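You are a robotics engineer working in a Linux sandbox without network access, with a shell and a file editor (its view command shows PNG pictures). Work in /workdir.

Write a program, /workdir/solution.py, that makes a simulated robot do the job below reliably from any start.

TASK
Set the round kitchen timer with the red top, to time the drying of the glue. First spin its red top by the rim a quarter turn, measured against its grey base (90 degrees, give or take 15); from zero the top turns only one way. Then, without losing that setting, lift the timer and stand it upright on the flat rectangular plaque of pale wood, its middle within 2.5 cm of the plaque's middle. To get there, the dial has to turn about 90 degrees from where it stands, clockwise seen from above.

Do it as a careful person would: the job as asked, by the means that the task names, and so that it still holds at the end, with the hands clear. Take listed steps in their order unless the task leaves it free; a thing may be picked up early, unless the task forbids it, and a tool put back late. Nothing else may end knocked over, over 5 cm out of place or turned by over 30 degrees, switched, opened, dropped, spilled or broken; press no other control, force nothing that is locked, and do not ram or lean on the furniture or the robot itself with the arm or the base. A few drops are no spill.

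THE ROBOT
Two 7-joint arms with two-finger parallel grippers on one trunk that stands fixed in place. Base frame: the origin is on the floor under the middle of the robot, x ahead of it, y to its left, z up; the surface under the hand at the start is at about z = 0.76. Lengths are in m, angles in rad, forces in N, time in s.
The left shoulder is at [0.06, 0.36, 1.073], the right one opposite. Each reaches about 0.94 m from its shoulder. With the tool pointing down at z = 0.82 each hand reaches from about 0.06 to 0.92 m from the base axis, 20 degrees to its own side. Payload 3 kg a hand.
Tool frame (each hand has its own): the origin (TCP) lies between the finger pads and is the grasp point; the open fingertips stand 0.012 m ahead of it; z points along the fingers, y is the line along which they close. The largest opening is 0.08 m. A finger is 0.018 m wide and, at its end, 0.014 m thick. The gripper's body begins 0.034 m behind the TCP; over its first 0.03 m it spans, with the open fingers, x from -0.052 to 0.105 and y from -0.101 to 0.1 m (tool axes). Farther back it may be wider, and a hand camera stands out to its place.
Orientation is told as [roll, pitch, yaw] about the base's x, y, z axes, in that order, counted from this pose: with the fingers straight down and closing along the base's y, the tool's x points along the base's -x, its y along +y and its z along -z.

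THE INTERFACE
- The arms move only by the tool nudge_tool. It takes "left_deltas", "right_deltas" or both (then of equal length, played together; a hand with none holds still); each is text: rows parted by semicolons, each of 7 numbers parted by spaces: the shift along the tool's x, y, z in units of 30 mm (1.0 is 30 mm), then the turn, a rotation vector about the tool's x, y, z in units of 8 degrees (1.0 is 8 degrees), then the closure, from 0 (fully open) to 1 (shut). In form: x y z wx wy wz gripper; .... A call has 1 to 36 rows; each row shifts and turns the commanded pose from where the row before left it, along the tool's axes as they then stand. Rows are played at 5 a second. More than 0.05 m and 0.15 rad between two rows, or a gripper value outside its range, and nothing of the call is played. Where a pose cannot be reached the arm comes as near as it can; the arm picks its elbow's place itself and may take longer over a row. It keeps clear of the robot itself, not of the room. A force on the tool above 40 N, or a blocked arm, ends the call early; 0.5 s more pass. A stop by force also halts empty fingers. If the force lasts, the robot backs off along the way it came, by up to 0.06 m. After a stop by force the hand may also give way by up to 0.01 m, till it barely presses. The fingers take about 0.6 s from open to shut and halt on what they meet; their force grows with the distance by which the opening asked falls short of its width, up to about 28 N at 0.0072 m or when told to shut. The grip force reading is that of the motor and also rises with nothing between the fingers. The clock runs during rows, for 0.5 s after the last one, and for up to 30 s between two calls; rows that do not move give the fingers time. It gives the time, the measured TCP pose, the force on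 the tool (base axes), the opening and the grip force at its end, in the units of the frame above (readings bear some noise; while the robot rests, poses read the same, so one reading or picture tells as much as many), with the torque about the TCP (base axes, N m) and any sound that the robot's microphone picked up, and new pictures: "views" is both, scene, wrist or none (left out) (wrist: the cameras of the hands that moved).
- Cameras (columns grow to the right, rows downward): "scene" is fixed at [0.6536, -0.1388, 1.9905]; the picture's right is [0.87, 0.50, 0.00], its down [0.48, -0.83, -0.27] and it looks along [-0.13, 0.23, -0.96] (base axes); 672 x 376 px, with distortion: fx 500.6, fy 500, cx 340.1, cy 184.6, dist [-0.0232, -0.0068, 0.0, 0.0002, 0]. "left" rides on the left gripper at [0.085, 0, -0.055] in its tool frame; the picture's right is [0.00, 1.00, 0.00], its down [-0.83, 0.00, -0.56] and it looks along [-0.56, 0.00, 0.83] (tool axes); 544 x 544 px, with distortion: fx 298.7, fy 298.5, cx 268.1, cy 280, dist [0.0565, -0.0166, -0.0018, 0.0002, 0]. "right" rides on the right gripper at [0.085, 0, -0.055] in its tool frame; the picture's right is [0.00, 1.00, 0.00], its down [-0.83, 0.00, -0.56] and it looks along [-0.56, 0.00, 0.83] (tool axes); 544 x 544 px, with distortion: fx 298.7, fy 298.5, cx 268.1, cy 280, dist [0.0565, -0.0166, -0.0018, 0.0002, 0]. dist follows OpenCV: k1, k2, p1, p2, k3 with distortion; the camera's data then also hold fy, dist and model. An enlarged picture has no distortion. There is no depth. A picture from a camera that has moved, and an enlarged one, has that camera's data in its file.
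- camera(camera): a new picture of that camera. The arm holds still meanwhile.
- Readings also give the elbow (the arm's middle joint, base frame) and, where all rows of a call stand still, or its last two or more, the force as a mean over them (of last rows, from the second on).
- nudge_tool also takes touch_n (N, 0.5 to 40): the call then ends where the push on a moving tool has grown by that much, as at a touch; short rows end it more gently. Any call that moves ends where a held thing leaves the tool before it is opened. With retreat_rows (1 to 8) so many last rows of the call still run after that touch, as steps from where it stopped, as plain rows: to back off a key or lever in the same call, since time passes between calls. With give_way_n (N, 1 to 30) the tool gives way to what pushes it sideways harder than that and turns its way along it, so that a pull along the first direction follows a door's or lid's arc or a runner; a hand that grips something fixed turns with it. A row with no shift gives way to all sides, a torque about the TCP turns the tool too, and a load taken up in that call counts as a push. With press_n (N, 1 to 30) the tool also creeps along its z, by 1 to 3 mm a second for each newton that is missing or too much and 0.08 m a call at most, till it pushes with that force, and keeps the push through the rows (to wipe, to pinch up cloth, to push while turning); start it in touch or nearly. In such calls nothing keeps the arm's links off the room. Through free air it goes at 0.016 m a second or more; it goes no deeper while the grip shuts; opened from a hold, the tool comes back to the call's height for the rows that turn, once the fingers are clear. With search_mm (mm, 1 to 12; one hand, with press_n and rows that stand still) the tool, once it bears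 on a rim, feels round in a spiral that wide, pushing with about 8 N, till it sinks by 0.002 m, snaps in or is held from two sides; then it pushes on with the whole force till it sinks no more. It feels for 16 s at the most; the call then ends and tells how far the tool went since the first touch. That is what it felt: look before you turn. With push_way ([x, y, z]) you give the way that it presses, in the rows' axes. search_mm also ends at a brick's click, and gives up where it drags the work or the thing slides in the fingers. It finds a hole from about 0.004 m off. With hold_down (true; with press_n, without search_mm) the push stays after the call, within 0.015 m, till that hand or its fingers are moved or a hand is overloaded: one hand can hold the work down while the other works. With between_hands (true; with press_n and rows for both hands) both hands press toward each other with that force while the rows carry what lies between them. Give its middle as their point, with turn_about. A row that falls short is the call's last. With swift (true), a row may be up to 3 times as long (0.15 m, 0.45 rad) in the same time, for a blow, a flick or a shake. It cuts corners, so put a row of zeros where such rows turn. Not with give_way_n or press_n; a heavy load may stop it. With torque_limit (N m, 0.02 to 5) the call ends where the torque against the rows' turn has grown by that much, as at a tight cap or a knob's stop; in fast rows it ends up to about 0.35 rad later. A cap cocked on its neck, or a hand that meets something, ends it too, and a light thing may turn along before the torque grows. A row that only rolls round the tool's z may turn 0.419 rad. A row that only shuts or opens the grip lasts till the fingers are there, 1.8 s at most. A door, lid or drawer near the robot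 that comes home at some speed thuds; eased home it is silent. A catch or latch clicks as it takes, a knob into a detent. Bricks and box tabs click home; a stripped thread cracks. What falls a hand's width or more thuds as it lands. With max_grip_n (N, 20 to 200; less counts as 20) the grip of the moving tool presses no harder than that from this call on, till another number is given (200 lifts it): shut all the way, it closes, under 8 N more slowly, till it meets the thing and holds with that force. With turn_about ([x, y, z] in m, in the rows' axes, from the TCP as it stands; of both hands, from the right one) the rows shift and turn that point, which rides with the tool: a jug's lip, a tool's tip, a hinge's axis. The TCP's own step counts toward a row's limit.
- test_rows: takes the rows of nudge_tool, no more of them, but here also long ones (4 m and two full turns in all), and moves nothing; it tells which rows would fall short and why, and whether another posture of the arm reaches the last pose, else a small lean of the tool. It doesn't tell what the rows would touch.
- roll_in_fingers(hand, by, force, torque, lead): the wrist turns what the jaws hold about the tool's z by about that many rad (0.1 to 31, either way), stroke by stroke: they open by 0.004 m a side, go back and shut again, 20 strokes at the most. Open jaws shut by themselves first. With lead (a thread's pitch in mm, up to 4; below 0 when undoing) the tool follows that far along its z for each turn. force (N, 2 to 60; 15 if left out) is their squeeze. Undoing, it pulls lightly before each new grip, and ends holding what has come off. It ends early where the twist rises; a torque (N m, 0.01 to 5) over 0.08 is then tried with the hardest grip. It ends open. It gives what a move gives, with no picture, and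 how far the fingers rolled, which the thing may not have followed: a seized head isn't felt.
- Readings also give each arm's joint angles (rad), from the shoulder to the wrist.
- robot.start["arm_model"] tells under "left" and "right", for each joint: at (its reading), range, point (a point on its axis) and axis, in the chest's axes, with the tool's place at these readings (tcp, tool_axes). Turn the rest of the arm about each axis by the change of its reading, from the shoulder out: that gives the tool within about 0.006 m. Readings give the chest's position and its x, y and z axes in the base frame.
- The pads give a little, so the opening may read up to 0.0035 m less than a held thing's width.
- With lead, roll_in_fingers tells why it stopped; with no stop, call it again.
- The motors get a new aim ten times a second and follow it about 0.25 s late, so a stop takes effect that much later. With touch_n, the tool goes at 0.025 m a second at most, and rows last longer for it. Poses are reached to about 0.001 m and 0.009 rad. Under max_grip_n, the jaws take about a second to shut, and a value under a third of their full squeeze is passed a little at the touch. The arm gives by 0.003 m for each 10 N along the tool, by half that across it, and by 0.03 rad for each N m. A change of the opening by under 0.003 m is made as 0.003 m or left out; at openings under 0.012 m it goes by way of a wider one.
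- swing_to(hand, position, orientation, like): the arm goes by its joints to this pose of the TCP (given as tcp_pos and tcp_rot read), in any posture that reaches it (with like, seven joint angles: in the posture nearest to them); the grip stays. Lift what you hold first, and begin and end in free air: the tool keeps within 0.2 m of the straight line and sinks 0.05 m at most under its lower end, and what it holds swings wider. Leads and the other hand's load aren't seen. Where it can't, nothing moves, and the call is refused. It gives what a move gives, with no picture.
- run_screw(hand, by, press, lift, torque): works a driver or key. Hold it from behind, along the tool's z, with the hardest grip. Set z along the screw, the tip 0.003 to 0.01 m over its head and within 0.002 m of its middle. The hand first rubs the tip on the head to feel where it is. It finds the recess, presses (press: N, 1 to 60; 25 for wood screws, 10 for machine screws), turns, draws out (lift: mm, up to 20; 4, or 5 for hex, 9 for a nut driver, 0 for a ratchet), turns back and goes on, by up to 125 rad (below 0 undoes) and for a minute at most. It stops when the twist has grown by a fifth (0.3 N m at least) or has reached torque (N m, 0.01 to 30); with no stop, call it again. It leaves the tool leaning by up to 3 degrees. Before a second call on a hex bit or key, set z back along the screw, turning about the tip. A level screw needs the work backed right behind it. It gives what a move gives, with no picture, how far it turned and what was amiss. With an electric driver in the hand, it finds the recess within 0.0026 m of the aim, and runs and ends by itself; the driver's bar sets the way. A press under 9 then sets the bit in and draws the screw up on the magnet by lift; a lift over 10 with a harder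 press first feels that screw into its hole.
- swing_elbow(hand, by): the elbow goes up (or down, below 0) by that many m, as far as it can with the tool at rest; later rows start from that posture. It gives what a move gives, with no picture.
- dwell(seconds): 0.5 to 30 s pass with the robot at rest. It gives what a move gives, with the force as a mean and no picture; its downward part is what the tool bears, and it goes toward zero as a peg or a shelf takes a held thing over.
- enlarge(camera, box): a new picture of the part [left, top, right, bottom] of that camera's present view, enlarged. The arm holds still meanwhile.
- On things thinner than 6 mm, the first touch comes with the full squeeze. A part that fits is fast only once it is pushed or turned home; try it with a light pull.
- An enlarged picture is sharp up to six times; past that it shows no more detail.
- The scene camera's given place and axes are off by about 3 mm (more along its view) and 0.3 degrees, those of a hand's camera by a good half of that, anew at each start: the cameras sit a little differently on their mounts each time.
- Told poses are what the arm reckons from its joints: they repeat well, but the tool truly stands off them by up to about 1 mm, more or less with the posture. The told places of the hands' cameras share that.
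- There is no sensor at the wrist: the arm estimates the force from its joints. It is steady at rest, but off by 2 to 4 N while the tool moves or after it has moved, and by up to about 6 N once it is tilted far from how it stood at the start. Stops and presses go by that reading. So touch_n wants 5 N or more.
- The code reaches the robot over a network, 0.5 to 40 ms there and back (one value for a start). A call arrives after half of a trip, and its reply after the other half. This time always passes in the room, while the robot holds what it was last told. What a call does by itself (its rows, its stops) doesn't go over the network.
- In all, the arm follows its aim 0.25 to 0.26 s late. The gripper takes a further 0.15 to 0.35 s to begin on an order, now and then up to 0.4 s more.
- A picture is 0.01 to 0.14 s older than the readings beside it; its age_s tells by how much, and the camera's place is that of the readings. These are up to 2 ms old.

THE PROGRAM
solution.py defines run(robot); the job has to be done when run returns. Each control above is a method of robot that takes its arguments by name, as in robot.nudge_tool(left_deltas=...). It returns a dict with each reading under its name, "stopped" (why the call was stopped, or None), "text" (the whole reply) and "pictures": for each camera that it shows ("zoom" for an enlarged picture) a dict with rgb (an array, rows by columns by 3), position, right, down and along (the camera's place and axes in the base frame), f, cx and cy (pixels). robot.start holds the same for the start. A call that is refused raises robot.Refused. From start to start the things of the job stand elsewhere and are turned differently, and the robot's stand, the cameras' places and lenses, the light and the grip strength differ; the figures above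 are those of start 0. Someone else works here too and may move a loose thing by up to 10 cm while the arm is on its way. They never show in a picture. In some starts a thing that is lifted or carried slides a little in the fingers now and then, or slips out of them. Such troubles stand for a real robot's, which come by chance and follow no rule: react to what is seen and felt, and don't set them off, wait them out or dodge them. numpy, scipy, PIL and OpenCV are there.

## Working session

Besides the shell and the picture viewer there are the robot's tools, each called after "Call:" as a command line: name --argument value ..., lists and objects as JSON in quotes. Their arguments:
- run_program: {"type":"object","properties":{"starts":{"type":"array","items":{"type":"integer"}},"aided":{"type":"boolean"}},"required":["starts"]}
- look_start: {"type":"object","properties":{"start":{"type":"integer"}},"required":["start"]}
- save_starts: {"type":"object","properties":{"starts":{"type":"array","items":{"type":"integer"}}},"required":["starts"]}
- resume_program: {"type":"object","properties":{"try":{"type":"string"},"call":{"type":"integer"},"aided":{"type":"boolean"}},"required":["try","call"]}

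Start 0 reads:
time: 0.0
left_tcp_pos: [0.4097, 0.3159, 1.0219]
left_tcp_rot: [0.0, 0.004, -0.002]
left_contact_force: [0.0, 0.0, 0.0]
left_wrist_torque: [0.0, 0.0, 0.0]
left_finger_gap: 0.0801
left_gripper_force: 0.0
left_joint angles: [0.03, -0.555, 0.098, 2.742, 0.063, 0.955, 0.073]
left_elbow: [-0.0371, 0.3549, 1.3849]
right_tcp_pos: [0.406, -0.0585, 1.0619]
right_tcp_rot: [0.0, 0.0, 0.0]
right_contact_force: [0.0, 0.0, 0.0]
right_wrist_torque: [0.0, 0.0, 0.0]
right_finger_gap: 0.0801
right_gripper_force: 0.0
right_joint angles: [0.543, -0.257, 0.168, 2.375, 0.051, 1.021, 0.677]
right_elbow: [0.051, -0.3492, 1.3988]
chest position: [-0.0, -0.0001, 1.0731]
chest axes: [[1.0, 0.0, 0.0], [0.0, 1.0, 0.0], [0.0, 0.0, 1.0]]
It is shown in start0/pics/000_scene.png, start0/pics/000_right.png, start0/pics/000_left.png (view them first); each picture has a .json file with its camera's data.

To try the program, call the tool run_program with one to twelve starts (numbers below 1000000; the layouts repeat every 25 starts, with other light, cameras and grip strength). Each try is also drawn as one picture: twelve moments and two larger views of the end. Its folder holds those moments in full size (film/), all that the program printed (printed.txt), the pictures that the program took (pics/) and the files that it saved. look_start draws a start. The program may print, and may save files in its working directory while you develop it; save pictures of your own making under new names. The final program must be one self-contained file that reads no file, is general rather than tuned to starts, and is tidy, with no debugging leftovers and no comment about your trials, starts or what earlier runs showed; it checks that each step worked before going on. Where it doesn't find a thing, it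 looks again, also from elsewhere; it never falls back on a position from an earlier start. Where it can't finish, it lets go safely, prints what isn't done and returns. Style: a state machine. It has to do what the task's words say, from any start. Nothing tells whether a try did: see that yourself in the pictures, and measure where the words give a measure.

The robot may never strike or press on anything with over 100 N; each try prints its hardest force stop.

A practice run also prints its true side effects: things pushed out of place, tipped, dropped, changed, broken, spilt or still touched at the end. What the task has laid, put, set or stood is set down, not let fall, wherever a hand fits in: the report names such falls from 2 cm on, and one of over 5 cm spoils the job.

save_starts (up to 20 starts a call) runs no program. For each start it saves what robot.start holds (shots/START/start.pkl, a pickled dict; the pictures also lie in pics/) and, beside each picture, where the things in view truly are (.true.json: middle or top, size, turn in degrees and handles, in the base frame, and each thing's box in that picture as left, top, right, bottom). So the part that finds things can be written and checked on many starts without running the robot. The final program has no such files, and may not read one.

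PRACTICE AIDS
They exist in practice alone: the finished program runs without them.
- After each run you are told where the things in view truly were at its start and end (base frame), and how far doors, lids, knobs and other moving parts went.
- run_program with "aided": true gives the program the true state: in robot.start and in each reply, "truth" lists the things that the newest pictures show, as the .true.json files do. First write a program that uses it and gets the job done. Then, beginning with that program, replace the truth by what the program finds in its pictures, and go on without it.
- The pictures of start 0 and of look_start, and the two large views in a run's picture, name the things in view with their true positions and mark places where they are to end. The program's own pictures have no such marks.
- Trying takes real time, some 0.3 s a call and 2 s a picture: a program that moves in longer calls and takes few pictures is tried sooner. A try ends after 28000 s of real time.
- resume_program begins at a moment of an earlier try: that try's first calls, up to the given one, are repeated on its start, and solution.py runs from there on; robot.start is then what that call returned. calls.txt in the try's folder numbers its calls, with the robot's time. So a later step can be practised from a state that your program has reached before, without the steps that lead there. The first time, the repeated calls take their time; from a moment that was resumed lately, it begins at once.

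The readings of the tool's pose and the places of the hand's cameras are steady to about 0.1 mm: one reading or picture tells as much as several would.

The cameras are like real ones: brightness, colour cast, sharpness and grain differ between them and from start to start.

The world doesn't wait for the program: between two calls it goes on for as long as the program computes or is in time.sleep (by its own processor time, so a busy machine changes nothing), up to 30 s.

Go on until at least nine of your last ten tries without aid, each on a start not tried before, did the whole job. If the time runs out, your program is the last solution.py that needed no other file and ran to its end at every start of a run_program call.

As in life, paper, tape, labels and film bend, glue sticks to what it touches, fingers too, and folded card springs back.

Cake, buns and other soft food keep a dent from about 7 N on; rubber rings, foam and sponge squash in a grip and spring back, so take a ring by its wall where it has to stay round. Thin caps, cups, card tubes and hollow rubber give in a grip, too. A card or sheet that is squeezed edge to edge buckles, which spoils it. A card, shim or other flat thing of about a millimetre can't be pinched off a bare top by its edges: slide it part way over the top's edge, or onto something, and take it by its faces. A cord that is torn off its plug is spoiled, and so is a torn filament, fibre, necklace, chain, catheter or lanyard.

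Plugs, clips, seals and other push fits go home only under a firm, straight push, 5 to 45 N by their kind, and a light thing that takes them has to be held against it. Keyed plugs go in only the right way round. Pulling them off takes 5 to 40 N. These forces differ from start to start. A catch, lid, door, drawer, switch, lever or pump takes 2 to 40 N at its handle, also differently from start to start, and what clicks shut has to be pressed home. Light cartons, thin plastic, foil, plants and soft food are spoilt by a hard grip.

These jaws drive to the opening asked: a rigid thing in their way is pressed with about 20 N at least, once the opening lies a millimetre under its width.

```bash
cd /workdir; ls -laR . | head -50; cat start0/pics/*.json; nproc; python3 -V
```

```text
.:
total 16
drwxr-xr-x  4 agent agent 4096 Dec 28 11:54 .
drwxr-xr-x 22 root  root  4096 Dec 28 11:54 ..
drwxr-xr-x  2 agent agent 4096 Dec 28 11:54 pics
drwxr-xr-x  3 agent agent 4096 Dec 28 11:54 start0

./pics:
total 8
drwxr-xr-x 2 agent agent 4096 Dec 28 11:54 .
drwxr-xr-x 4 agent agent 4096 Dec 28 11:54 ..

./start0:
total 12
drwxr-xr-x 3 agent agent 4096 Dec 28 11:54 .
drwxr-xr-x 4 agent agent 4096 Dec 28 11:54 ..
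drwxr-xr-x 2 agent agent 4096 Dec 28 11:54 pics

./start0/pics:
total 1368
drwxr-xr-x 2 agent agent   4096 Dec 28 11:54 .
drwxr-xr-x 3 agent agent   4096 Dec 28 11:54 ..
-rw-r--r-- 1 agent agent    275 Jan  1  1970 000_left.json
-rw-r--r-- 1 agent agent 522866 Jan  1  1970 000_left.png
-rw-r--r-- 1 agent agent    277 Jan  1  1970 000_right.json
-rw-r--r-- 1 agent agent 427841 Jan  1  1970 000_right.png
-rw-r--r-- 1 agent agent    272 Jan  1  1970 000_scene.json
-rw-r--r-- 1 agent agent 424342 Jan  1  1970 000_scene.png
{"position": [0.324, 0.3163, 1.0776], "right": [0.0021, 1.0, -0.0001], "down": [0.8293, -0.0017, 0.5588], "along": [0.5588, -0.0013, -0.8293], "f": 298.7, "cx": 268.1, "cy": 280.0, "fy": 298.5, "dist": [0.0565, -0.0166, -0.0018, 0.0002, 0], "model": "radial", "age_s": 0.046}{"position": [0.3205, -0.0593, 1.1164], "right": [-0.0007, 1.0, -0.0006], "down": [0.8281, 0.0009, 0.5606], "along": [0.5606, -0.0001, -0.8281], "f": 298.7, "cx": 268.1, "cy": 280.0, "fy": 298.5, "dist": [0.0565, -0.0166, -0.0018, 0.0002, 0], "model": "radial", "age_s": 0.035}{"position": [0.6536, -0.1388, 1.9905], "right": [0.8664, 0.4993, 0.0], "down": [0.4812, -0.835, -0.267], "along": [-0.1333, 0.2314, -0.9637], "f": 500.6, "cx": 340.1, "cy": 184.6, "fy": 500.0, "dist": [-0.0232, -0.0068, 0.0, 0.0002, 0], "model": "radial", "age_s": 0.103}2
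Python 3.13.15
```

View /workdir/start0/pics/000_scene.png

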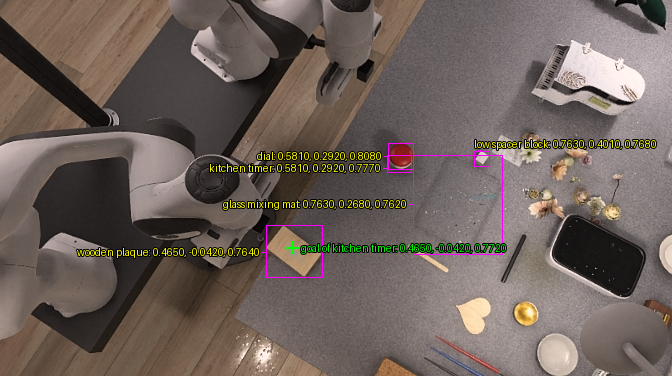

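View /workdir/start0/pics/000_right.png

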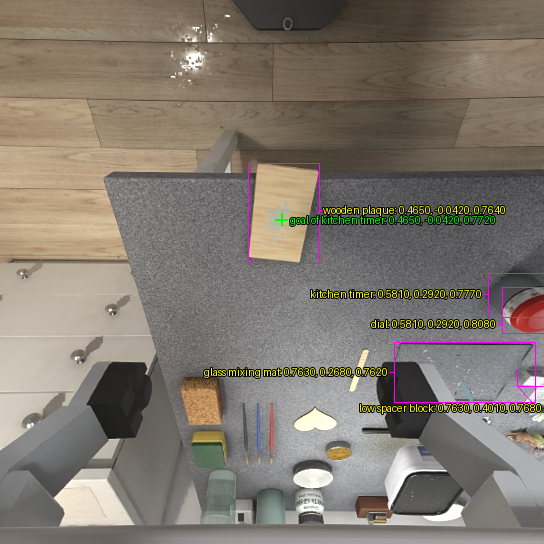

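View /workdir/start0/pics/000_left.png

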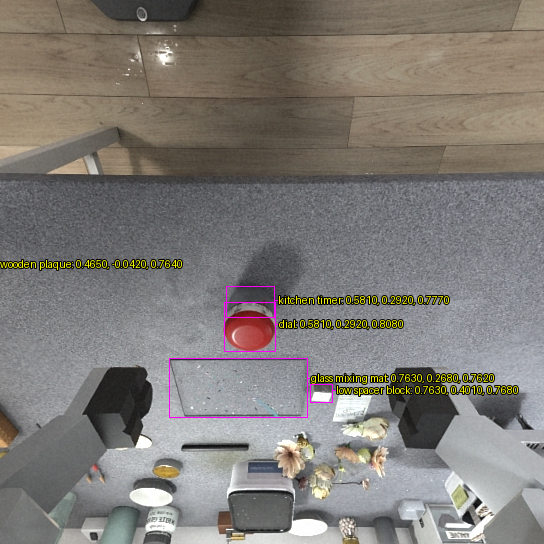

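Call:
save_starts --starts '[0,1,2,3,4,5,6,7,8,9,10,11,12,13,14,15,16,17,18,19]'

```text
shots/0: start.pkl, pics/000_scene.true.json, pics/000_right.true.json, pics/000_left.true.json
shots/1: start.pkl, pics/000_scene.true.json, pics/000_right.true.json, pics/000_left.true.json
shots/2: start.pkl, pics/000_scene.true.json, pics/000_right.true.json, pics/000_left.true.json
shots/3: start.pkl, pics/000_scene.true.json, pics/000_right.true.json, pics/000_left.true.json
shots/4: start.pkl, pics/000_scene.true.json, pics/000_right.true.json, pics/000_left.true.json
shots/5: start.pkl, pics/000_scene.true.json, pics/000_right.true.json, pics/000_left.true.json
shots/6: start.pkl, pics/000_scene.true.json, pics/000_right.true.json, pics/000_left.true.json
shots/7: start.pkl, pics/000_scene.true.json, pics/000_right.true.json, pics/000_left.true.json
shots/8: start.pkl, pics/000_scene.true.json, pics/000_right.true.json, pics/000_left.true.json
shots/9: start.pkl, pics/000_scene.true.json, pics/000_right.true.json, pics/000_left.true.json
shots/10: start.pkl, pics/000_scene.true.json, pics/000_right.true.json, pics/000_left.true.json
shots/11: start.pkl, pics/000_scene.true.json, pics/000_right.true.json, pics/000_left.true.json
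shots/12: start.pkl, pics/000_scene.true.json, pics/000_right.true.json, pics/000_left.true.json
shots/13: start.pkl, pics/000_scene.true.json, pics/000_right.true.json, pics/000_left.true.json
shots/14: start.pkl, pics/000_scene.true.json, pics/000_right.true.json, pics/000_left.true.json
shots/15: start.pkl, pics/000_scene.true.json, pics/000_right.true.json, pics/000_left.true.json
shots/16: start.pkl, pics/000_scene.true.json, pics/000_right.true.json, pics/000_left.true.json
shots/17: start.pkl, pics/000_scene.true.json, pics/000_right.true.json, pics/000_left.true.json
shots/18: start.pkl, pics/000_scene.true.json, pics/000_right.true.json, pics/000_left.true.json
shots/19: start.pkl, pics/000_scene.true.json, pics/000_right.true.json, pics/000_left.true.json
```

Call:
save_starts --starts '[20,21,22,23,24,25,26,27,28,29,30,31,32,33,34,35,36,37,38,39]'

```text
shots/20: start.pkl, pics/000_scene.true.json, pics/000_right.true.json, pics/000_left.true.json
shots/21: start.pkl, pics/000_scene.true.json, pics/000_right.true.json, pics/000_left.true.json
shots/22: start.pkl, pics/000_scene.true.json, pics/000_right.true.json, pics/000_left.true.json
shots/23: start.pkl, pics/000_scene.true.json, pics/000_right.true.json, pics/000_left.true.json
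shots/24: start.pkl, pics/000_scene.true.json, pics/000_right.true.json, pics/000_left.true.json
shots/25: start.pkl, pics/000_scene.true.json, pics/000_right.true.json, pics/000_left.true.json
shots/26: start.pkl, pics/000_scene.true.json, pics/000_right.true.json, pics/000_left.true.json
shots/27: start.pkl, pics/000_scene.true.json, pics/000_right.true.json, pics/000_left.true.json
shots/28: start.pkl, pics/000_scene.true.json, pics/000_right.true.json, pics/000_left.true.json
shots/29: start.pkl, pics/000_scene.true.json, pics/000_right.true.json, pics/000_left.true.json
shots/30: start.pkl, pics/000_scene.true.json, pics/000_right.true.json, pics/000_left.true.json
shots/31: start.pkl, pics/000_scene.true.json, pics/000_right.true.json, pics/000_left.true.json
shots/32: start.pkl, pics/000_scene.true.json, pics/000_right.true.json, pics/000_left.true.json
shots/33: start.pkl, pics/000_scene.true.json, pics/000_right.true.json, pics/000_left.true.json
shots/34: start.pkl, pics/000_scene.true.json, pics/000_right.true.json, pics/000_left.true.json
shots/35: start.pkl, pics/000_scene.true.json, pics/000_right.true.json, pics/000_left.true.json
shots/36: start.pkl, pics/000_scene.true.json, pics/000_right.true.json, pics/000_left.true.json
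shots/37: start.pkl, pics/000_scene.true.json, pics/000_right.true.json, pics/000_left.true.json
shots/38: start.pkl, pics/000_scene.true.json, pics/000_right.true.json, pics/000_left.true.json
shots/39: start.pkl, pics/000_scene.true.json, pics/000_right.true.json, pics/000_left.true.json
```

```bash
cd /workdir; ls shots/0 shots/0/pics; cat shots/0/pics/000_scene.true.json; echo; python3 -c "
import pickle
s=pickle.load(open('shots/0/start.pkl','rb'))
for k,v in s.items():
    if k=='pictures':
        for c,p in v.items(): print(c,{a:(b if a!='rgb' else b.shape) for a,b in p.items()})
    else: print(k,repr(v))
"
```

```text
shots/0:
pics
start.pkl

shots/0/pics:
000_left.json
000_left.png
000_left.true.json
000_right.json
000_right.png
000_right.true.json
000_scene.json
000_scene.png
000_scene.true.json
{"time_s": 0.0, "things": [{"name": "dial", "centre": [0.581, 0.292, 0.808], "moves": "turns", "axis": [0.0, 0.0, -1.0], "pivot": [0.581, 0.292, 0.799], "now": 0.0, "shut_open": [0.0, 355.0], "box": [388, 143, 413, 169]}, {"name": "kitchen timer", "centre": [0.581, 0.292, 0.777], "size": [0.062, 0.062, 0.034], "yaw": -124.0, "tilt": 0, "foot_top_z": [0.76, 0.794], "box": [387, 155, 411, 172]}, {"name": "wooden plaque", "centre": [0.465, -0.042, 0.764], "size": [0.12, 0.07, 0.009], "yaw": 173.0, "tilt": 0, "foot_top_z": [0.76, 0.769], "box": [266, 225, 322, 277]}, {"name": "glass mixing mat", "centre": [0.763, 0.268, 0.762], "size": [0.21, 0.15, 0.004], "yaw": -90.0, "tilt": 0, "foot_top_z": [0.76, 0.764], "box": [413, 155, 502, 254]}, {"name": "low spacer block", "centre": [0.763, 0.401, 0.768], "size": [0.028, 0.024, 0.016], "yaw": -97.0, "tilt": 0, "foot_top_z": [0.76, 0.776], "box": [474, 151, 489, 166]}]}
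stopped None
text 'time: 0.0\nleft_tcp_pos: [0.4097, 0.3159, 1.0219]\nleft_tcp_rot: [0.0, 0.004, -0.002]\nleft_contact_force: [0.0, 0.0, 0.0]\nleft_wrist_torque: [0.0, 0.0, 0.0]\nleft_finger_gap: 0.0801\nleft_gripper_force: 0.0\nleft_joint angles: [0.03, -0.555, 0.098, 2.742, 0.063, 0.955, 0.073]\nleft_elbow: [-0.0371, 0.3549, 1.3849]\nright_tcp_pos: [0.406, -0.0585, 1.0619]\nright_tcp_rot: [0.0, 0.0, 0.0]\nright_contact_force: [0.0, 0.0, 0.0]\nright_wrist_torque: [0.0, 0.0, 0.0]\nright_finger_gap: 0.0801\nright_gripper_force: 0.0\nright_joint angles: [0.543, -0.257, 0.168, 2.375, 0.051, 1.021, 0.677]\nright_elbow: [0.051, -0.3492, 1.3988]\nchest position: [-0.0, -0.0001, 1.0731]\nchest axes: [[1.0, 0.0, 0.0], [0.0, 1.0, 0.0], [0.0, 0.0, 1.0]]'
time 0.0
left_tcp_pos [0.4097, 0.3159, 1.0219]
left_tcp_rot [0.0, 0.004, -0.002]
left_contact_force [0.0, 0.0, 0.0]
left_wrist_torque [0.0, 0.0, 0.0]
left_finger_gap 0.0801
left_gripper_force 0.0
left_joint angles [0.03, -0.555, 0.098, 2.742, 0.063, 0.955, 0.073]
left_elbow [-0.0371, 0.3549, 1.3849]
right_tcp_pos [0.406, -0.0585, 1.0619]
right_tcp_rot [0.0, 0.0, 0.0]
right_contact_force [0.0, 0.0, 0.0]
right_wrist_torque [0.0, 0.0, 0.0]
right_finger_gap 0.0801
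right_gripper_force 0.0
right_joint angles [0.543, -0.257, 0.168, 2.375, 0.051, 1.021, 0.677]
right_elbow [0.051, -0.3492, 1.3988]
chest position [-0.0, -0.0001, 1.0731]
chest axes [[1.0, 0.0, 0.0], [0.0, 1.0, 0.0], [0.0, 0.0, 1.0]]
scene {'position': array([ 0.6536, -0.1388,  1.9905]), 'right': array([0.8664, 0.4993, 0.    ]), 'down': array([ 0.4812, -0.835 , -0.267 ]), 'along': array([-0.1333,  0.2314, -0.9637]), 'f': 500.6, 'cx': 340.1, 'cy': 184.6, 'fy': 500.0, 'dist': array([-0.0232, -0.0068,  0.    ,  0.0002,  0.    ]), 'model': 'radial', 'age_s': 0.103, 'rgb': (376, 672, 3)}
right {'position': array([ 0.3205, -0.0593,  1.1164]), 'right': array([-7.e-04,  1.e+00, -6.e-04]), 'down': array([0.8281, 0.0009, 0.5606]), 'along': array([ 5.606e-01, -1.000e-04, -8.281e-01]), 'f': 298.7, 'cx': 268.1, 'cy': 280.0, 'fy': 298.5, 'dist': array([ 0.0565, -0.0166, -0.0018,  0.0002,  0.    ]), 'model': 'radial', 'age_s': 0.035, 'rgb': (544, 544, 3)}
left {'position': array([0.324 , 0.3163, 1.0776]), 'right': array([ 2.1e-03,  1.0e+00, -1.0e-04]), 'down': array([ 0.8293, -0.0017,  0.5588]), 'along': array([ 0.5588, -0.0013, -0.8293]), 'f': 298.7, 'cx': 268.1, 'cy': 280.0, 'fy': 298.5, 'dist': array([ 0.0565, -0.0166, -0.0018,  0.0002,  0.    ]), 'model': 'radial', 'age_s': 0.046, 'rgb': (544, 544, 3)}
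arm_model {'left': {'at': [0.02915, -0.55432, 0.09721, 2.74261, 0.06248, 0.95487, 0.07348], 'range': [[-2.86234, 2.86234], [-1.72788, 1.72788], [-2.86234, 2.86234], [0.10472, 3.03687], [-2.86234, 2.86234], [-0.57596, 3.12414], [-3.64774, 2.07694]], 'point': [[0.06, 0.36, 0.0], [0.06, 0.36, 0.0], [-0.1062, 0.3648, 0.2687], [-0.0367, 0.3548, 0.3119], [0.3225, 0.3225, 0.1562], [0.3225, 0.3225, 0.1562], [0.4099, 0.3159, 0.049]], 'axis': [[0.0, 0.0, -1.0], [0.0291, 0.9996, 0.0], [0.5261, -0.0153, -0.8503], [0.1115, 0.9925, 0.0511], [-0.8123, 0.0614, 0.5801], [0.0755, 0.9971, 0.0002], [0.0029, -0.0004, 1.0]], 'slides': [False, False, False, False, False, False, False], 'tcp': [0.4096, 0.3159, -0.051], 'tool_axes': [[-1.0, 0.0021, 0.0029], [0.0021, 1.0, 0.0004], [-0.0029, 0.0004, -1.0]]}, 'right': {'at': [0.54192, -0.25726, 0.16685, 2.37487, 0.04992, 1.02172, 0.67666], 'range': [[-2.86234, 2.86234], [-1.72788, 1.72788], [-2.86234, 2.86234], [0.10472, 3.03687], [-2.86234, 2.86234], [-0.57596, 3.12414], [-3.64774, 2.07694]], 'point': [[0.06, -0.36, 0.0], [0.06, -0.36, 0.0], [-0.0089, -0.4015, 0.3056], [0.0515, -0.3492, 0.3263], [0.3376, -0.1138, 0.1959], [0.3376, -0.1138, 0.1959], [0.4061, -0.0586, 0.0889]], 'axis': [[0.0, 0.0, 1.0], [-0.5158, 0.8567, 0.0], [-0.218, -0.1312, 0.9671], [-0.6462, 0.762, -0.0422], [0.6644, 0.5344, -0.5225], [-0.6266, 0.7793, 0.0003], [-0.0008, -0.0002, -1.0]], 'slides': [False, False, False, False, False, False, False], 'tcp': [0.406, -0.0586, -0.0111], 'tool_axes': [[-1.0, -0.0006, 0.0008], [-0.0006, 1.0, -0.0002], [-0.0008, -0.0002, -1.0]]}}
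```

```bash
cd /workdir; cat > tab.py <<'E'
import pickle,json
for i in range(40):
    s=pickle.load(open(f'shots/{i}/start.pkl','rb'))
    T={}
    vis={}
    for c in ('scene','left','right'):
        for t in json.load(open(f'shots/{i}/pics/000_{c}.true.json'))['things']:
            T[t['name']]=t; vis.setdefault(t['name'],[]).append(c[0])
    k=T.get('kitchen timer');p=T.get('wooden plaque');d=T.get('dial')
    print(i,'T',k['centre'],k['size'],k['yaw'],k['foot_top_z'],''.join(vis['kitchen timer']),'D',d['centre'][2],d['pivot'][2],d['now'],d['axis'][2],'P',p['centre'],p['size'],p['yaw'],''.join(vis['wooden plaque']),[n for n in T if n not in('dial','kitchen timer','wooden plaque','glass mixing mat','low spacer block')])
    print('      L',s['left_tcp_pos'],s['left_tcp_rot'],'R',s['right_tcp_pos'],s['right_tcp_rot'],'cam',s['pictures']['scene']['position'],s['chest position'])
E
python3 tab.py
python3 -c "
from PIL import Image
for k in range(4):
    W=Image.new('RGB',(672*3,376*3))
    for j in range(9):
        W.paste(Image.open(f'shots/{k*9+j}/pics/000_scene.png'),(672*(j%3),376*(j//3)))
    W.save(f'pics/sheet{k}.png')
"
```

```text
0 T [0.581, 0.292, 0.777] [0.062, 0.062, 0.034] -124.0 [0.76, 0.794] slr D 0.808 0.799 0.0 -1.0 P [0.465, -0.042, 0.764] [0.12, 0.07, 0.009] 173.0 slr []
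      L [0.4097, 0.3159, 1.0219] [0.0, 0.004, -0.002] R [0.406, -0.0585, 1.0619] [0.0, 0.0, 0.0] cam [ 0.6536 -0.1388  1.9905] [-0.0, -0.0001, 1.0731]
1 T [0.461, 0.021, 0.777] [0.062, 0.062, 0.034] 163.0 [0.76, 0.794] slr D 0.808 0.799 0.0 -1.0 P [0.468, -0.149, 0.764] [0.12, 0.07, 0.009] 132.0 slr ['wooden craft stick', 'sanding block', 'black fine-liner pen', 'pen cap', 'sprig of pearl buds', 'peach daisy', 'rolled paper rose', 'large wooden heart', 'white rosebud', 'vintage label card']
      L [0.649, 0.1628, 0.9971] [-0.002, 0.0, 0.0] R [0.5982, -0.3325, 0.9918] [0.0, 0.0, 0.0] cam [ 0.3174 -0.2045  1.6977] [-0.0001, 0.0, 1.0729]
2 T [0.513, 0.145, 0.777] [0.062, 0.062, 0.034] 24.0 [0.76, 0.794] slr D 0.808 0.799 0.0 -1.0 P [0.526, -0.094, 0.764] [0.12, 0.07, 0.009] 141.0 slr ['vintage label card', 'coral ranunculus', 'white daisy', 'sprig of pearl buds', 'sanding block', 'wooden craft stick', 'rolled paper rose']
      L [0.6123, 0.3117, 1.08] [0.0, -0.002, 0.0] R [0.532, -0.1453, 1.0715] [0.0, 0.002, 0.0] cam [0.1589 0.0203 1.6525] [0.0001, 0.0, 1.073]
3 T [0.402, 0.185, 0.777] [0.062, 0.062, 0.034] -136.0 [0.76, 0.794] slr D 0.808 0.799 0.0 -1.0 P [0.577, -0.124, 0.764] [0.12, 0.07, 0.009] 33.0 slr ['sanding block', 'vintage label card', 'coral ranunculus', 'white daisy', 'wooden craft stick', 'sprig of pearl buds', 'rolled paper rose', 'tall support block']
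      L [0.5136, 0.4034, 1.0238] [0.0, 0.001, 0.0] R [0.5669, -0.166, 1.0275] [0.0, 0.0, 0.0] cam [0.694  0.1656 1.7393] [0.0, -0.0001, 1.0729]
4 T [0.472, 0.03, 0.777] [0.062, 0.062, 0.034] 158.0 [0.76, 0.794] slr D 0.808 0.799 0.0 -1.0 P [0.545, -0.099, 0.764] [0.12, 0.07, 0.009] 54.0 slr ['wooden craft stick', 'vintage label card', 'sprig of pearl buds', 'rolled paper rose', 'white daisy', 'coral ranunculus', 'peach daisy', 'black fine-liner pen', 'white rosebud', 'pen cap', 'sanding block']
      L [0.6163, 0.2342, 1.0673] [0.0, 0.0, 0.002] R [0.4669, -0.2331, 1.0749] [0.0, 0.0, 0.0] cam [ 0.5    -0.0311  1.7085] [-0.0001, 0.0002, 1.073]
5 T [0.495, 0.313, 0.777] [0.062, 0.062, 0.034] -137.0 [0.76, 0.794] slr D 0.808 0.799 0.0 -1.0 P [0.553, -0.072, 0.764] [0.12, 0.07, 0.009] 14.0 slr ['wooden craft stick', 'sanding block', 'large wooden heart']
      L [0.4147, 0.4451, 1.0331] [0.0, 0.0, 0.0] R [0.5893, 0.0229, 1.0142] [0.0, 0.0, 0.0] cam [0.2343 0.2516 1.7006] [-0.0001, -0.0, 1.0729]
6 T [0.494, 0.307, 0.777] [0.062, 0.062, 0.034] -177.0 [0.76, 0.794] slr D 0.808 0.799 0.0 -1.0 P [0.525, -0.037, 0.764] [0.12, 0.07, 0.009] 36.0 slr ['wooden craft stick', 'sanding block', 'vintage label card', 'coral ranunculus', 'large wooden heart', 'white daisy', 'sprig of pearl buds', 'rolled paper rose', 'art brush']
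      L [0.5, 0.4055, 0.975] [0.0, 0.0, 0.0] R [0.5651, -0.0288, 0.9745] [0.0, 0.0, 0.0] cam [0.4998 0.2617 1.6972] [0.0, -0.0001, 1.0727]
7 T [0.533, 0.218, 0.777] [0.062, 0.062, 0.034] -31.0 [0.76, 0.794] slr D 0.808 0.799 0.0 -1.0 P [0.633, -0.05, 0.764] [0.12, 0.07, 0.009] -32.0 slr ['sanding block', 'wooden craft stick', 'vintage label card', 'coral ranunculus', 'tall support block']
      L [0.5147, 0.445, 1.062] [0.0, 0.0, 0.0] R [0.5986, -0.1232, 1.0606] [0.0, 0.0, 0.0] cam [0.2645 0.2617 1.715 ] [0.0001, -0.0001, 1.073]
8 T [0.46, 0.198, 0.777] [0.062, 0.062, 0.034] 36.0 [0.76, 0.794] slr D 0.808 0.799 0.0 -1.0 P [0.584, -0.134, 0.764] [0.12, 0.07, 0.009] 132.0 slr ['vintage label card', 'coral ranunculus', 'white daisy', 'sprig of pearl buds', 'sanding block', 'rolled paper rose', 'piano lid', 'peach daisy', 'wooden craft stick', 'model piano', 'white rosebud']
      L [0.5435, 0.4311, 0.9982] [0.0, -0.002, 0.002] R [0.4895, -0.1619, 1.0475] [-0.002, -0.002, 0.0] cam [0.6204 0.3025 1.7513] [0.0001, 0.0001, 1.073]
9 T [0.468, -0.007, 0.777] [0.062, 0.062, 0.034] -83.0 [0.76, 0.794] slr D 0.808 0.799 0.0 -1.0 P [0.561, 0.057, 0.764] [0.12, 0.07, 0.009] 89.0 slr ['sanding block', 'vintage label card', 'wooden craft stick', 'sprig of pearl buds', 'white daisy', 'coral ranunculus', 'rolled paper rose', 'peach daisy', 'white rosebud', 'black fine-liner pen']
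      L [0.6309, 0.2657, 1.0312] [0.0, 0.0, 0.0] R [0.5895, -0.2053, 1.0171] [0.0, 0.0, 0.0] cam [ 0.276  -0.0854  1.6844] [-0.0, 0.0, 1.073]
10 T [0.462, 0.213, 0.777] [0.062, 0.062, 0.034] -145.0 [0.76, 0.794] slr D 0.808 0.799 0.0 -1.0 P [0.65, -0.14, 0.764] [0.12, 0.07, 0.009] -44.0 slr ['sanding block', 'wooden craft stick', 'large wooden heart']
      L [0.4191, 0.3036, 0.9913] [0.0, 0.0, 0.0] R [0.5786, -0.1341, 0.9821] [0.0, 0.002, -0.004] cam [0.7441 0.0344 1.7216] [-0.0001, 0.0, 1.073]
11 T [0.46, 0.143, 0.777] [0.062, 0.062, 0.034] -164.0 [0.76, 0.794] slr D 0.808 0.799 0.0 -1.0 P [0.426, -0.049, 0.764] [0.12, 0.07, 0.009] -88.0 slr ['sanding block', 'vintage label card', 'wooden craft stick', 'coral ranunculus', 'white daisy', 'large wooden heart', 'sprig of pearl buds', 'art brush', 'rolled paper rose']
      L [0.6116, 0.3329, 1.0534] [0.0, 0.0, 0.0] R [0.6747, -0.1406, 1.0404] [0.0, 0.0, -0.003] cam [0.4189 0.1702 1.7347] [0.0001, -0.0001, 1.073]
12 T [0.64, 0.031, 0.777] [0.062, 0.062, 0.034] 28.0 [0.76, 0.794] slr D 0.808 0.799 0.0 -1.0 P [0.468, 0.032, 0.764] [0.12, 0.07, 0.009] 57.0 slr ['sanding block', 'vintage label card', 'coral ranunculus', 'white daisy', 'sprig of pearl buds', 'rolled paper rose', 'wooden craft stick', 'tall support block', 'white rosebud', 'peach daisy']
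      L [0.5937, 0.3409, 1.0426] [0.0, 0.001, 0.0] R [0.5831, -0.2728, 1.0096] [0.0, 0.0, 0.0] cam [0.3082 0.0448 1.7225] [-0.0001, -0.0001, 1.0731]
13 T [0.487, 0.284, 0.777] [0.062, 0.062, 0.034] 162.0 [0.76, 0.794] slr D 0.808 0.799 0.0 -1.0 P [0.426, -0.028, 0.764] [0.12, 0.07, 0.009] 124.0 slr ['wooden craft stick', 'large wooden heart', 'sanding block', 'vintage label card', 'coral ranunculus', 'pen cap', 'white daisy', 'art brush', 'black fine-liner pen']
      L [0.523, 0.4597, 1.013] [0.0, 0.0, 0.0] R [0.6476, -0.032, 1.0171] [0.0, 0.0, 0.002] cam [0.1036 0.1925 1.6922] [0.0001, 0.0001, 1.0731]
14 T [0.527, 0.111, 0.777] [0.062, 0.062, 0.034] -70.0 [0.76, 0.794] slr D 0.808 0.799 0.0 -1.0 P [0.475, -0.176, 0.764] [0.12, 0.07, 0.009] 5.0 slr ['vintage label card', 'coral ranunculus', 'white daisy', 'sprig of pearl buds', 'sanding block', 'wooden craft stick', 'rolled paper rose', 'tall support block', 'peach daisy', 'white rosebud']
      L [0.5753, 0.322, 0.981] [0.0, 0.0, 0.0] R [0.5993, -0.1669, 1.0596] [0.0, 0.0, 0.0] cam [0.2471 0.2028 1.6818] [-0.0001, -0.0001, 1.073]
15 T [0.54, 0.098, 0.777] [0.062, 0.062, 0.034] -88.0 [0.76, 0.794] slr D 0.808 0.799 0.0 -1.0 P [0.52, -0.083, 0.764] [0.12, 0.07, 0.009] 55.0 slr ['sanding block', 'sponge', 'art brush', 'wooden craft stick', 'large wooden heart']
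      L [0.4566, 0.2361, 1.0476] [0.002, 0.0, 0.0] R [0.6578, -0.1834, 1.0161] [0.0, 0.0, 0.0] cam [ 0.6198 -0.0127  1.659 ] [0.0001, -0.0, 1.073]
16 T [0.549, -0.093, 0.777] [0.062, 0.062, 0.034] 126.0 [0.76, 0.794] slr D 0.808 0.799 0.0 -1.0 P [0.441, -0.248, 0.764] [0.12, 0.07, 0.009] 54.0 slr ['wooden craft stick', 'sanding block']
      L [0.4793, 0.0714, 1.0404] [0.0, 0.002, 0.0] R [0.4939, -0.4405, 0.9909] [0.0, 0.0, 0.0] cam [ 0.4579 -0.3012  1.6579] [-0.0002, 0.0001, 1.0729]
17 T [0.541, 0.092, 0.777] [0.062, 0.062, 0.034] -78.0 [0.76, 0.794] slr D 0.808 0.799 0.0 -1.0 P [0.566, -0.044, 0.764] [0.12, 0.07, 0.009] 130.0 slr ['sanding block', 'wooden craft stick', 'vintage label card', 'sprig of pearl buds', 'white daisy', 'rolled paper rose', 'large wooden heart', 'coral ranunculus', 'art brush', 'black fine-liner pen']
      L [0.5476, 0.2385, 0.9912] [0.0, 0.0, 0.0] R [0.5845, -0.1814, 0.9857] [0.0, -0.002, 0.0] cam [0.2024 0.0266 1.6009] [-0.0001, -0.0, 1.0729]
18 T [0.653, -0.021, 0.777] [0.062, 0.062, 0.034] 104.0 [0.76, 0.794] slr D 0.808 0.799 0.0 -1.0 P [0.604, -0.239, 0.764] [0.12, 0.07, 0.009] 16.0 slr ['sanding block', 'wooden craft stick']
      L [0.5099, 0.1166, 1.0597] [0.0, 0.0, 0.0] R [0.5568, -0.2683, 1.0618] [0.0, 0.0, 0.0] cam [0.4289 0.0488 1.6558] [0.0, 0.0, 1.073]
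19 T [0.57, 0.228, 0.777] [0.062, 0.062, 0.034] 62.0 [0.76, 0.794] slr D 0.808 0.799 0.0 -1.0 P [0.426, -0.125, 0.764] [0.12, 0.07, 0.009] 134.0 slr ['sanding block', 'vintage label card', 'wooden craft stick', 'coral ranunculus', 'white daisy', 'sprig of pearl buds', 'rolled paper rose', 'large wooden heart', 'white rosebud']
      L [0.5084, 0.3302, 0.9969] [-0.002, 0.0, 0.002] R [0.543, -0.1541, 1.0131] [0.0, 0.0, -0.002] cam [ 2.7590e-01 -1.3000e-03  1.7032e+00] [0.0002, 0.0001, 1.073]
20 T [0.522, 0.205, 0.777] [0.062, 0.062, 0.034] -1.0 [0.76, 0.794] slr D 0.808 0.799 0.0 -1.0 P [0.568, -0.172, 0.764] [0.12, 0.07, 0.009] 30.0 slr ['vintage label card', 'sanding block', 'wooden craft stick', 'white daisy', 'coral ranunculus', 'sprig of pearl buds', 'rolled paper rose', 'peach daisy', 'white rosebud', 'black fine-liner pen']
      L [0.5701, 0.2781, 1.0231] [0.0, 0.0, 0.0] R [0.5256, -0.1698, 1.0343] [0.0, 0.0, 0.0] cam [0.5595 0.0936 1.7186] [0.0001, 0.0002, 1.0729]
21 T [0.454, -0.089, 0.777] [0.062, 0.062, 0.034] 151.0 [0.76, 0.794] slr D 0.808 0.799 0.0 -1.0 P [0.588, -0.251, 0.764] [0.12, 0.07, 0.009] 84.0 slr ['wooden craft stick', 'sanding block']
      L [0.4091, 0.0405, 1.0733] [0.002, 0.0, 0.0] R [0.4636, -0.354, 1.0767] [0.0, 0.0, 0.0] cam [ 0.4923 -0.0492  1.6711] [-0.0, -0.0001, 1.0729]
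22 T [0.5, 0.299, 0.777] [0.062, 0.062, 0.034] 12.0 [0.76, 0.794] slr D 0.808 0.799 0.0 -1.0 P [0.43, -0.165, 0.764] [0.12, 0.07, 0.009] -76.0 slr ['wooden craft stick', 'vintage label card', 'sanding block', 'coral ranunculus', 'white daisy', 'sprig of pearl buds', 'large wooden heart', 'tall support block', 'rolled paper rose', 'peach daisy', 'white rosebud']
      L [0.4847, 0.3738, 1.0245] [0.0, 0.0, 0.0] R [0.4809, -0.0609, 0.9985] [0.0, 0.0, 0.0] cam [ 0.2775 -0.1895  2.0573] [0.0001, -0.0, 1.0729]
23 T [0.656, -0.087, 0.777] [0.062, 0.062, 0.034] 48.0 [0.76, 0.794] slr D 0.808 0.799 0.0 -1.0 P [0.504, -0.156, 0.764] [0.12, 0.07, 0.009] -90.0 slr ['wooden craft stick', 'vintage label card', 'black fine-liner pen', 'pen cap', 'sprig of pearl buds', 'large wooden heart']
      L [0.5861, 0.1465, 1.015] [-0.002, 0.003, -0.002] R [0.4863, -0.2708, 1.0672] [-0.002, 0.002, 0.0] cam [ 0.5044 -0.1541  1.6379] [0.0001, 0.0, 1.0728]
24 T [0.357, 0.061, 0.777] [0.062, 0.062, 0.034] -173.0 [0.76, 0.794] slr D 0.808 0.799 0.0 -1.0 P [0.503, -0.128, 0.764] [0.12, 0.07, 0.009] -35.0 slr ['sanding block', 'wooden craft stick', 'vintage label card', 'sprig of pearl buds', 'art brush', 'sponge', 'large wooden heart', 'rolled paper rose', 'black fine-liner pen', 'white daisy']
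      L [0.5297, 0.2098, 1.0309] [0.0, 0.0, 0.0] R [0.5956, -0.2069, 1.0428] [-0.002, 0.002, 0.0] cam [0.2616 0.1879 1.6908] [0.0003, -0.0, 1.0731]
25 T [0.581, 0.292, 0.777] [0.062, 0.062, 0.034] -124.0 [0.76, 0.794] slr D 0.808 0.799 0.0 -1.0 P [0.465, -0.042, 0.764] [0.12, 0.07, 0.009] 173.0 slr ['wooden craft stick', 'sanding block', 'large wooden heart', 'vintage label card', 'art brush', 'coral ranunculus', 'white daisy', 'pen cap']
      L [0.5017, 0.371, 0.996] [-0.001, 0.0, 0.0] R [0.6746, -0.035, 1.0628] [0.0, 0.0, 0.0] cam [0.2959 0.1268 1.7058] [0.0001, -0.0002, 1.0731]
26 T [0.461, 0.021, 0.777] [0.062, 0.062, 0.034] 163.0 [0.76, 0.794] slr D 0.808 0.799 0.0 -1.0 P [0.468, -0.149, 0.764] [0.12, 0.07, 0.009] 132.0 slr ['sanding block', 'wooden craft stick', 'sponge', 'art brush']
      L [0.4945, 0.1464, 1.0534] [-0.002, 0.0, 0.004] R [0.5865, -0.2563, 1.0644] [-0.002, -0.002, 0.002] cam [ 0.5905 -0.1205  1.6571] [-0.0, -0.0001, 1.0731]
27 T [0.513, 0.145, 0.777] [0.062, 0.062, 0.034] 24.0 [0.76, 0.794] slr D 0.808 0.799 0.0 -1.0 P [0.526, -0.094, 0.764] [0.12, 0.07, 0.009] 141.0 slr ['sanding block', 'wooden craft stick', 'vintage label card', 'coral ranunculus', 'white daisy', 'sprig of pearl buds', 'rolled paper rose']
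      L [0.5571, 0.2722, 1.0133] [0.0, 0.002, 0.0] R [0.5587, -0.1444, 1.0327] [0.0, 0.002, -0.002] cam [0.5595 0.1894 1.6688] [0.0001, -0.0001, 1.0731]
28 T [0.402, 0.185, 0.777] [0.062, 0.062, 0.034] -136.0 [0.76, 0.794] slr D 0.808 0.799 0.0 -1.0 P [0.577, -0.124, 0.764] [0.12, 0.07, 0.009] 33.0 slr ['vintage label card', 'coral ranunculus', 'white daisy', 'sprig of pearl buds', 'rolled paper rose', 'wooden craft stick', 'white rosebud', 'peach daisy', 'tall support block']
      L [0.5431, 0.3816, 1.0338] [0.0, 0.0, 0.0] R [0.4058, -0.063, 1.0747] [0.0, 0.0, 0.0] cam [ 0.5768 -0.1084  1.7407] [-0.0001, 0.0, 1.073]
29 T [0.472, 0.03, 0.777] [0.062, 0.062, 0.034] 158.0 [0.76, 0.794] slr D 0.808 0.799 0.0 -1.0 P [0.545, -0.099, 0.764] [0.12, 0.07, 0.009] 54.0 slr ['sanding block', 'wooden craft stick', 'vintage label card', 'sponge', 'art brush', 'sprig of pearl buds', 'large wooden heart', 'black fine-liner pen', 'rolled paper rose']
      L [0.5709, 0.1887, 1.028] [0.0, 0.0, 0.0] R [0.629, -0.228, 1.0209] [0.0, 0.0, 0.0] cam [0.351  0.0576 1.6754] [0.0001, -0.0, 1.073]
30 T [0.495, 0.313, 0.777] [0.062, 0.062, 0.034] -137.0 [0.76, 0.794] slr D 0.808 0.799 0.0 -1.0 P [0.553, -0.072, 0.764] [0.12, 0.07, 0.009] 14.0 slr ['wooden craft stick', 'sanding block']
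      L [0.4328, 0.4059, 0.9972] [0.002, 0.0, 0.0] R [0.5579, 0.0089, 1.042] [0.0, 0.002, 0.0] cam [ 0.3424 -0.095   1.6832] [-0.0, -0.0, 1.073]
31 T [0.494, 0.307, 0.777] [0.062, 0.062, 0.034] -177.0 [0.76, 0.794] slr D 0.808 0.799 0.0 -1.0 P [0.525, -0.037, 0.764] [0.12, 0.07, 0.009] 36.0 slr ['wooden craft stick', 'sanding block', 'large wooden heart', 'vintage label card', 'coral ranunculus', 'white daisy', 'pen cap']
      L [0.4425, 0.4285, 1.0501] [0.002, -0.002, -0.002] R [0.4845, 0.0253, 0.9846] [0.0, 0.0, 0.0] cam [0.5881 0.0772 1.6986] [-0.0001, -0.0, 1.073]
32 T [0.533, 0.218, 0.777] [0.062, 0.062, 0.034] -31.0 [0.76, 0.794] slr D 0.808 0.799 0.0 -1.0 P [0.633, -0.05, 0.764] [0.12, 0.07, 0.009] -32.0 slr ['sanding block', 'wooden craft stick', 'large wooden heart']
      L [0.44, 0.3242, 1.0507] [-0.002, 0.0, 0.003] R [0.6241, -0.1262, 1.061] [0.0, 0.0, 0.0] cam [0.6252 0.322  1.6679] [0.0001, 0.0001, 1.0729]
33 T [0.46, 0.198, 0.777] [0.062, 0.062, 0.034] 36.0 [0.76, 0.794] slr D 0.808 0.799 0.0 -1.0 P [0.584, -0.134, 0.764] [0.12, 0.07, 0.009] 132.0 slr ['sanding block', 'wooden craft stick', 'large wooden heart', 'art brush', 'vintage label card', 'sponge', 'pen cap', 'coral ranunculus', 'white daisy']
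      L [0.5339, 0.3071, 1.0667] [0.0, 0.0, -0.002] R [0.6162, -0.1116, 0.977] [0.0, 0.0, 0.0] cam [0.1845 0.0746 1.71  ] [-0.0, 0.0001, 1.0731]
34 T [0.468, -0.007, 0.777] [0.062, 0.062, 0.034] -83.0 [0.76, 0.794] slr D 0.808 0.799 0.0 -1.0 P [0.561, 0.057, 0.764] [0.12, 0.07, 0.009] 89.0 slr ['sanding block', 'wooden craft stick']
      L [0.4883, 0.238, 1.0704] [0.0, 0.002, 0.002] R [0.6192, -0.1987, 1.0497] [0.0, 0.0, 0.0] cam [0.2377 0.1716 1.661 ] [0.0001, 0.0002, 1.0729]
35 T [0.462, 0.213, 0.777] [0.062, 0.062, 0.034] -145.0 [0.76, 0.794] slr D 0.808 0.799 0.0 -1.0 P [0.65, -0.14, 0.764] [0.12, 0.07, 0.009] -44.0 slr ['vintage label card', 'coral ranunculus']
      L [0.5351, 0.3846, 1.0639] [-0.002, 0.0, 0.002] R [0.4075, -0.0503, 1.07] [0.0, 0.0, 0.0] cam [0.6153 0.343  1.7447] [0.0001, 0.0002, 1.073]
36 T [0.46, 0.143, 0.777] [0.062, 0.062, 0.034] -164.0 [0.76, 0.794] slr D 0.808 0.799 0.0 -1.0 P [0.426, -0.049, 0.764] [0.12, 0.07, 0.009] -88.0 slr ['wooden craft stick', 'sanding block', 'vintage label card']
      L [0.4312, 0.296, 0.9855] [0.0, 0.0, 0.002] R [0.5442, -0.1141, 1.0794] [0.0, 0.0, 0.0] cam [ 0.1363 -0.0811  1.6362] [-0.0001, 0.0, 1.0729]
37 T [0.64, 0.031, 0.777] [0.062, 0.062, 0.034] 28.0 [0.76, 0.794] slr D 0.808 0.799 0.0 -1.0 P [0.468, 0.032, 0.764] [0.12, 0.07, 0.009] 57.0 slr ['wooden craft stick', 'vintage label card', 'sprig of pearl buds', 'sanding block', 'white daisy', 'rolled paper rose', 'coral ranunculus', 'black fine-liner pen', 'peach daisy', 'white rosebud', 'pen cap']
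      L [0.6322, 0.2384, 1.0085] [0.0, 0.0, 0.0] R [0.5985, -0.2034, 1.0745] [0.0, 0.0, -0.002] cam [ 0.2328 -0.1797  1.6218] [-0.0, 0.0001, 1.073]
38 T [0.487, 0.284, 0.777] [0.062, 0.062, 0.034] 162.0 [0.76, 0.794] slr D 0.808 0.799 0.0 -1.0 P [0.426, -0.028, 0.764] [0.12, 0.07, 0.009] 124.0 slr ['wooden craft stick', 'vintage label card', 'coral ranunculus', 'white daisy', 'sanding block', 'piano lid', 'large wooden heart', 'sprig of pearl buds', 'model piano', 'rolled paper rose', 'peach daisy']
      L [0.5298, 0.4535, 1.0267] [0.0, 0.0, 0.0] R [0.5646, -0.0146, 1.0586] [0.0, 0.0, -0.002] cam [0.3371 0.2573 1.7233] [-0.0001, -0.0001, 1.073]
39 T [0.527, 0.111, 0.777] [0.062, 0.062, 0.034] -70.0 [0.76, 0.794] slr D 0.808 0.799 0.0 -1.0 P [0.475, -0.176, 0.764] [0.12, 0.07, 0.009] 5.0 slr ['sanding block', 'wooden craft stick', 'vintage label card', 'large wooden heart', 'coral ranunculus', 'white daisy', 'art brush', 'sprig of pearl buds', 'rolled paper rose']
      L [0.5148, 0.2445, 1.0054] [0.0, 0.0, 0.0] R [0.6211, -0.1911, 1.0331] [0.0, 0.0, -0.001] cam [ 0.2559 -0.069   1.6578] [0.0002, -0.0001, 1.073]
```

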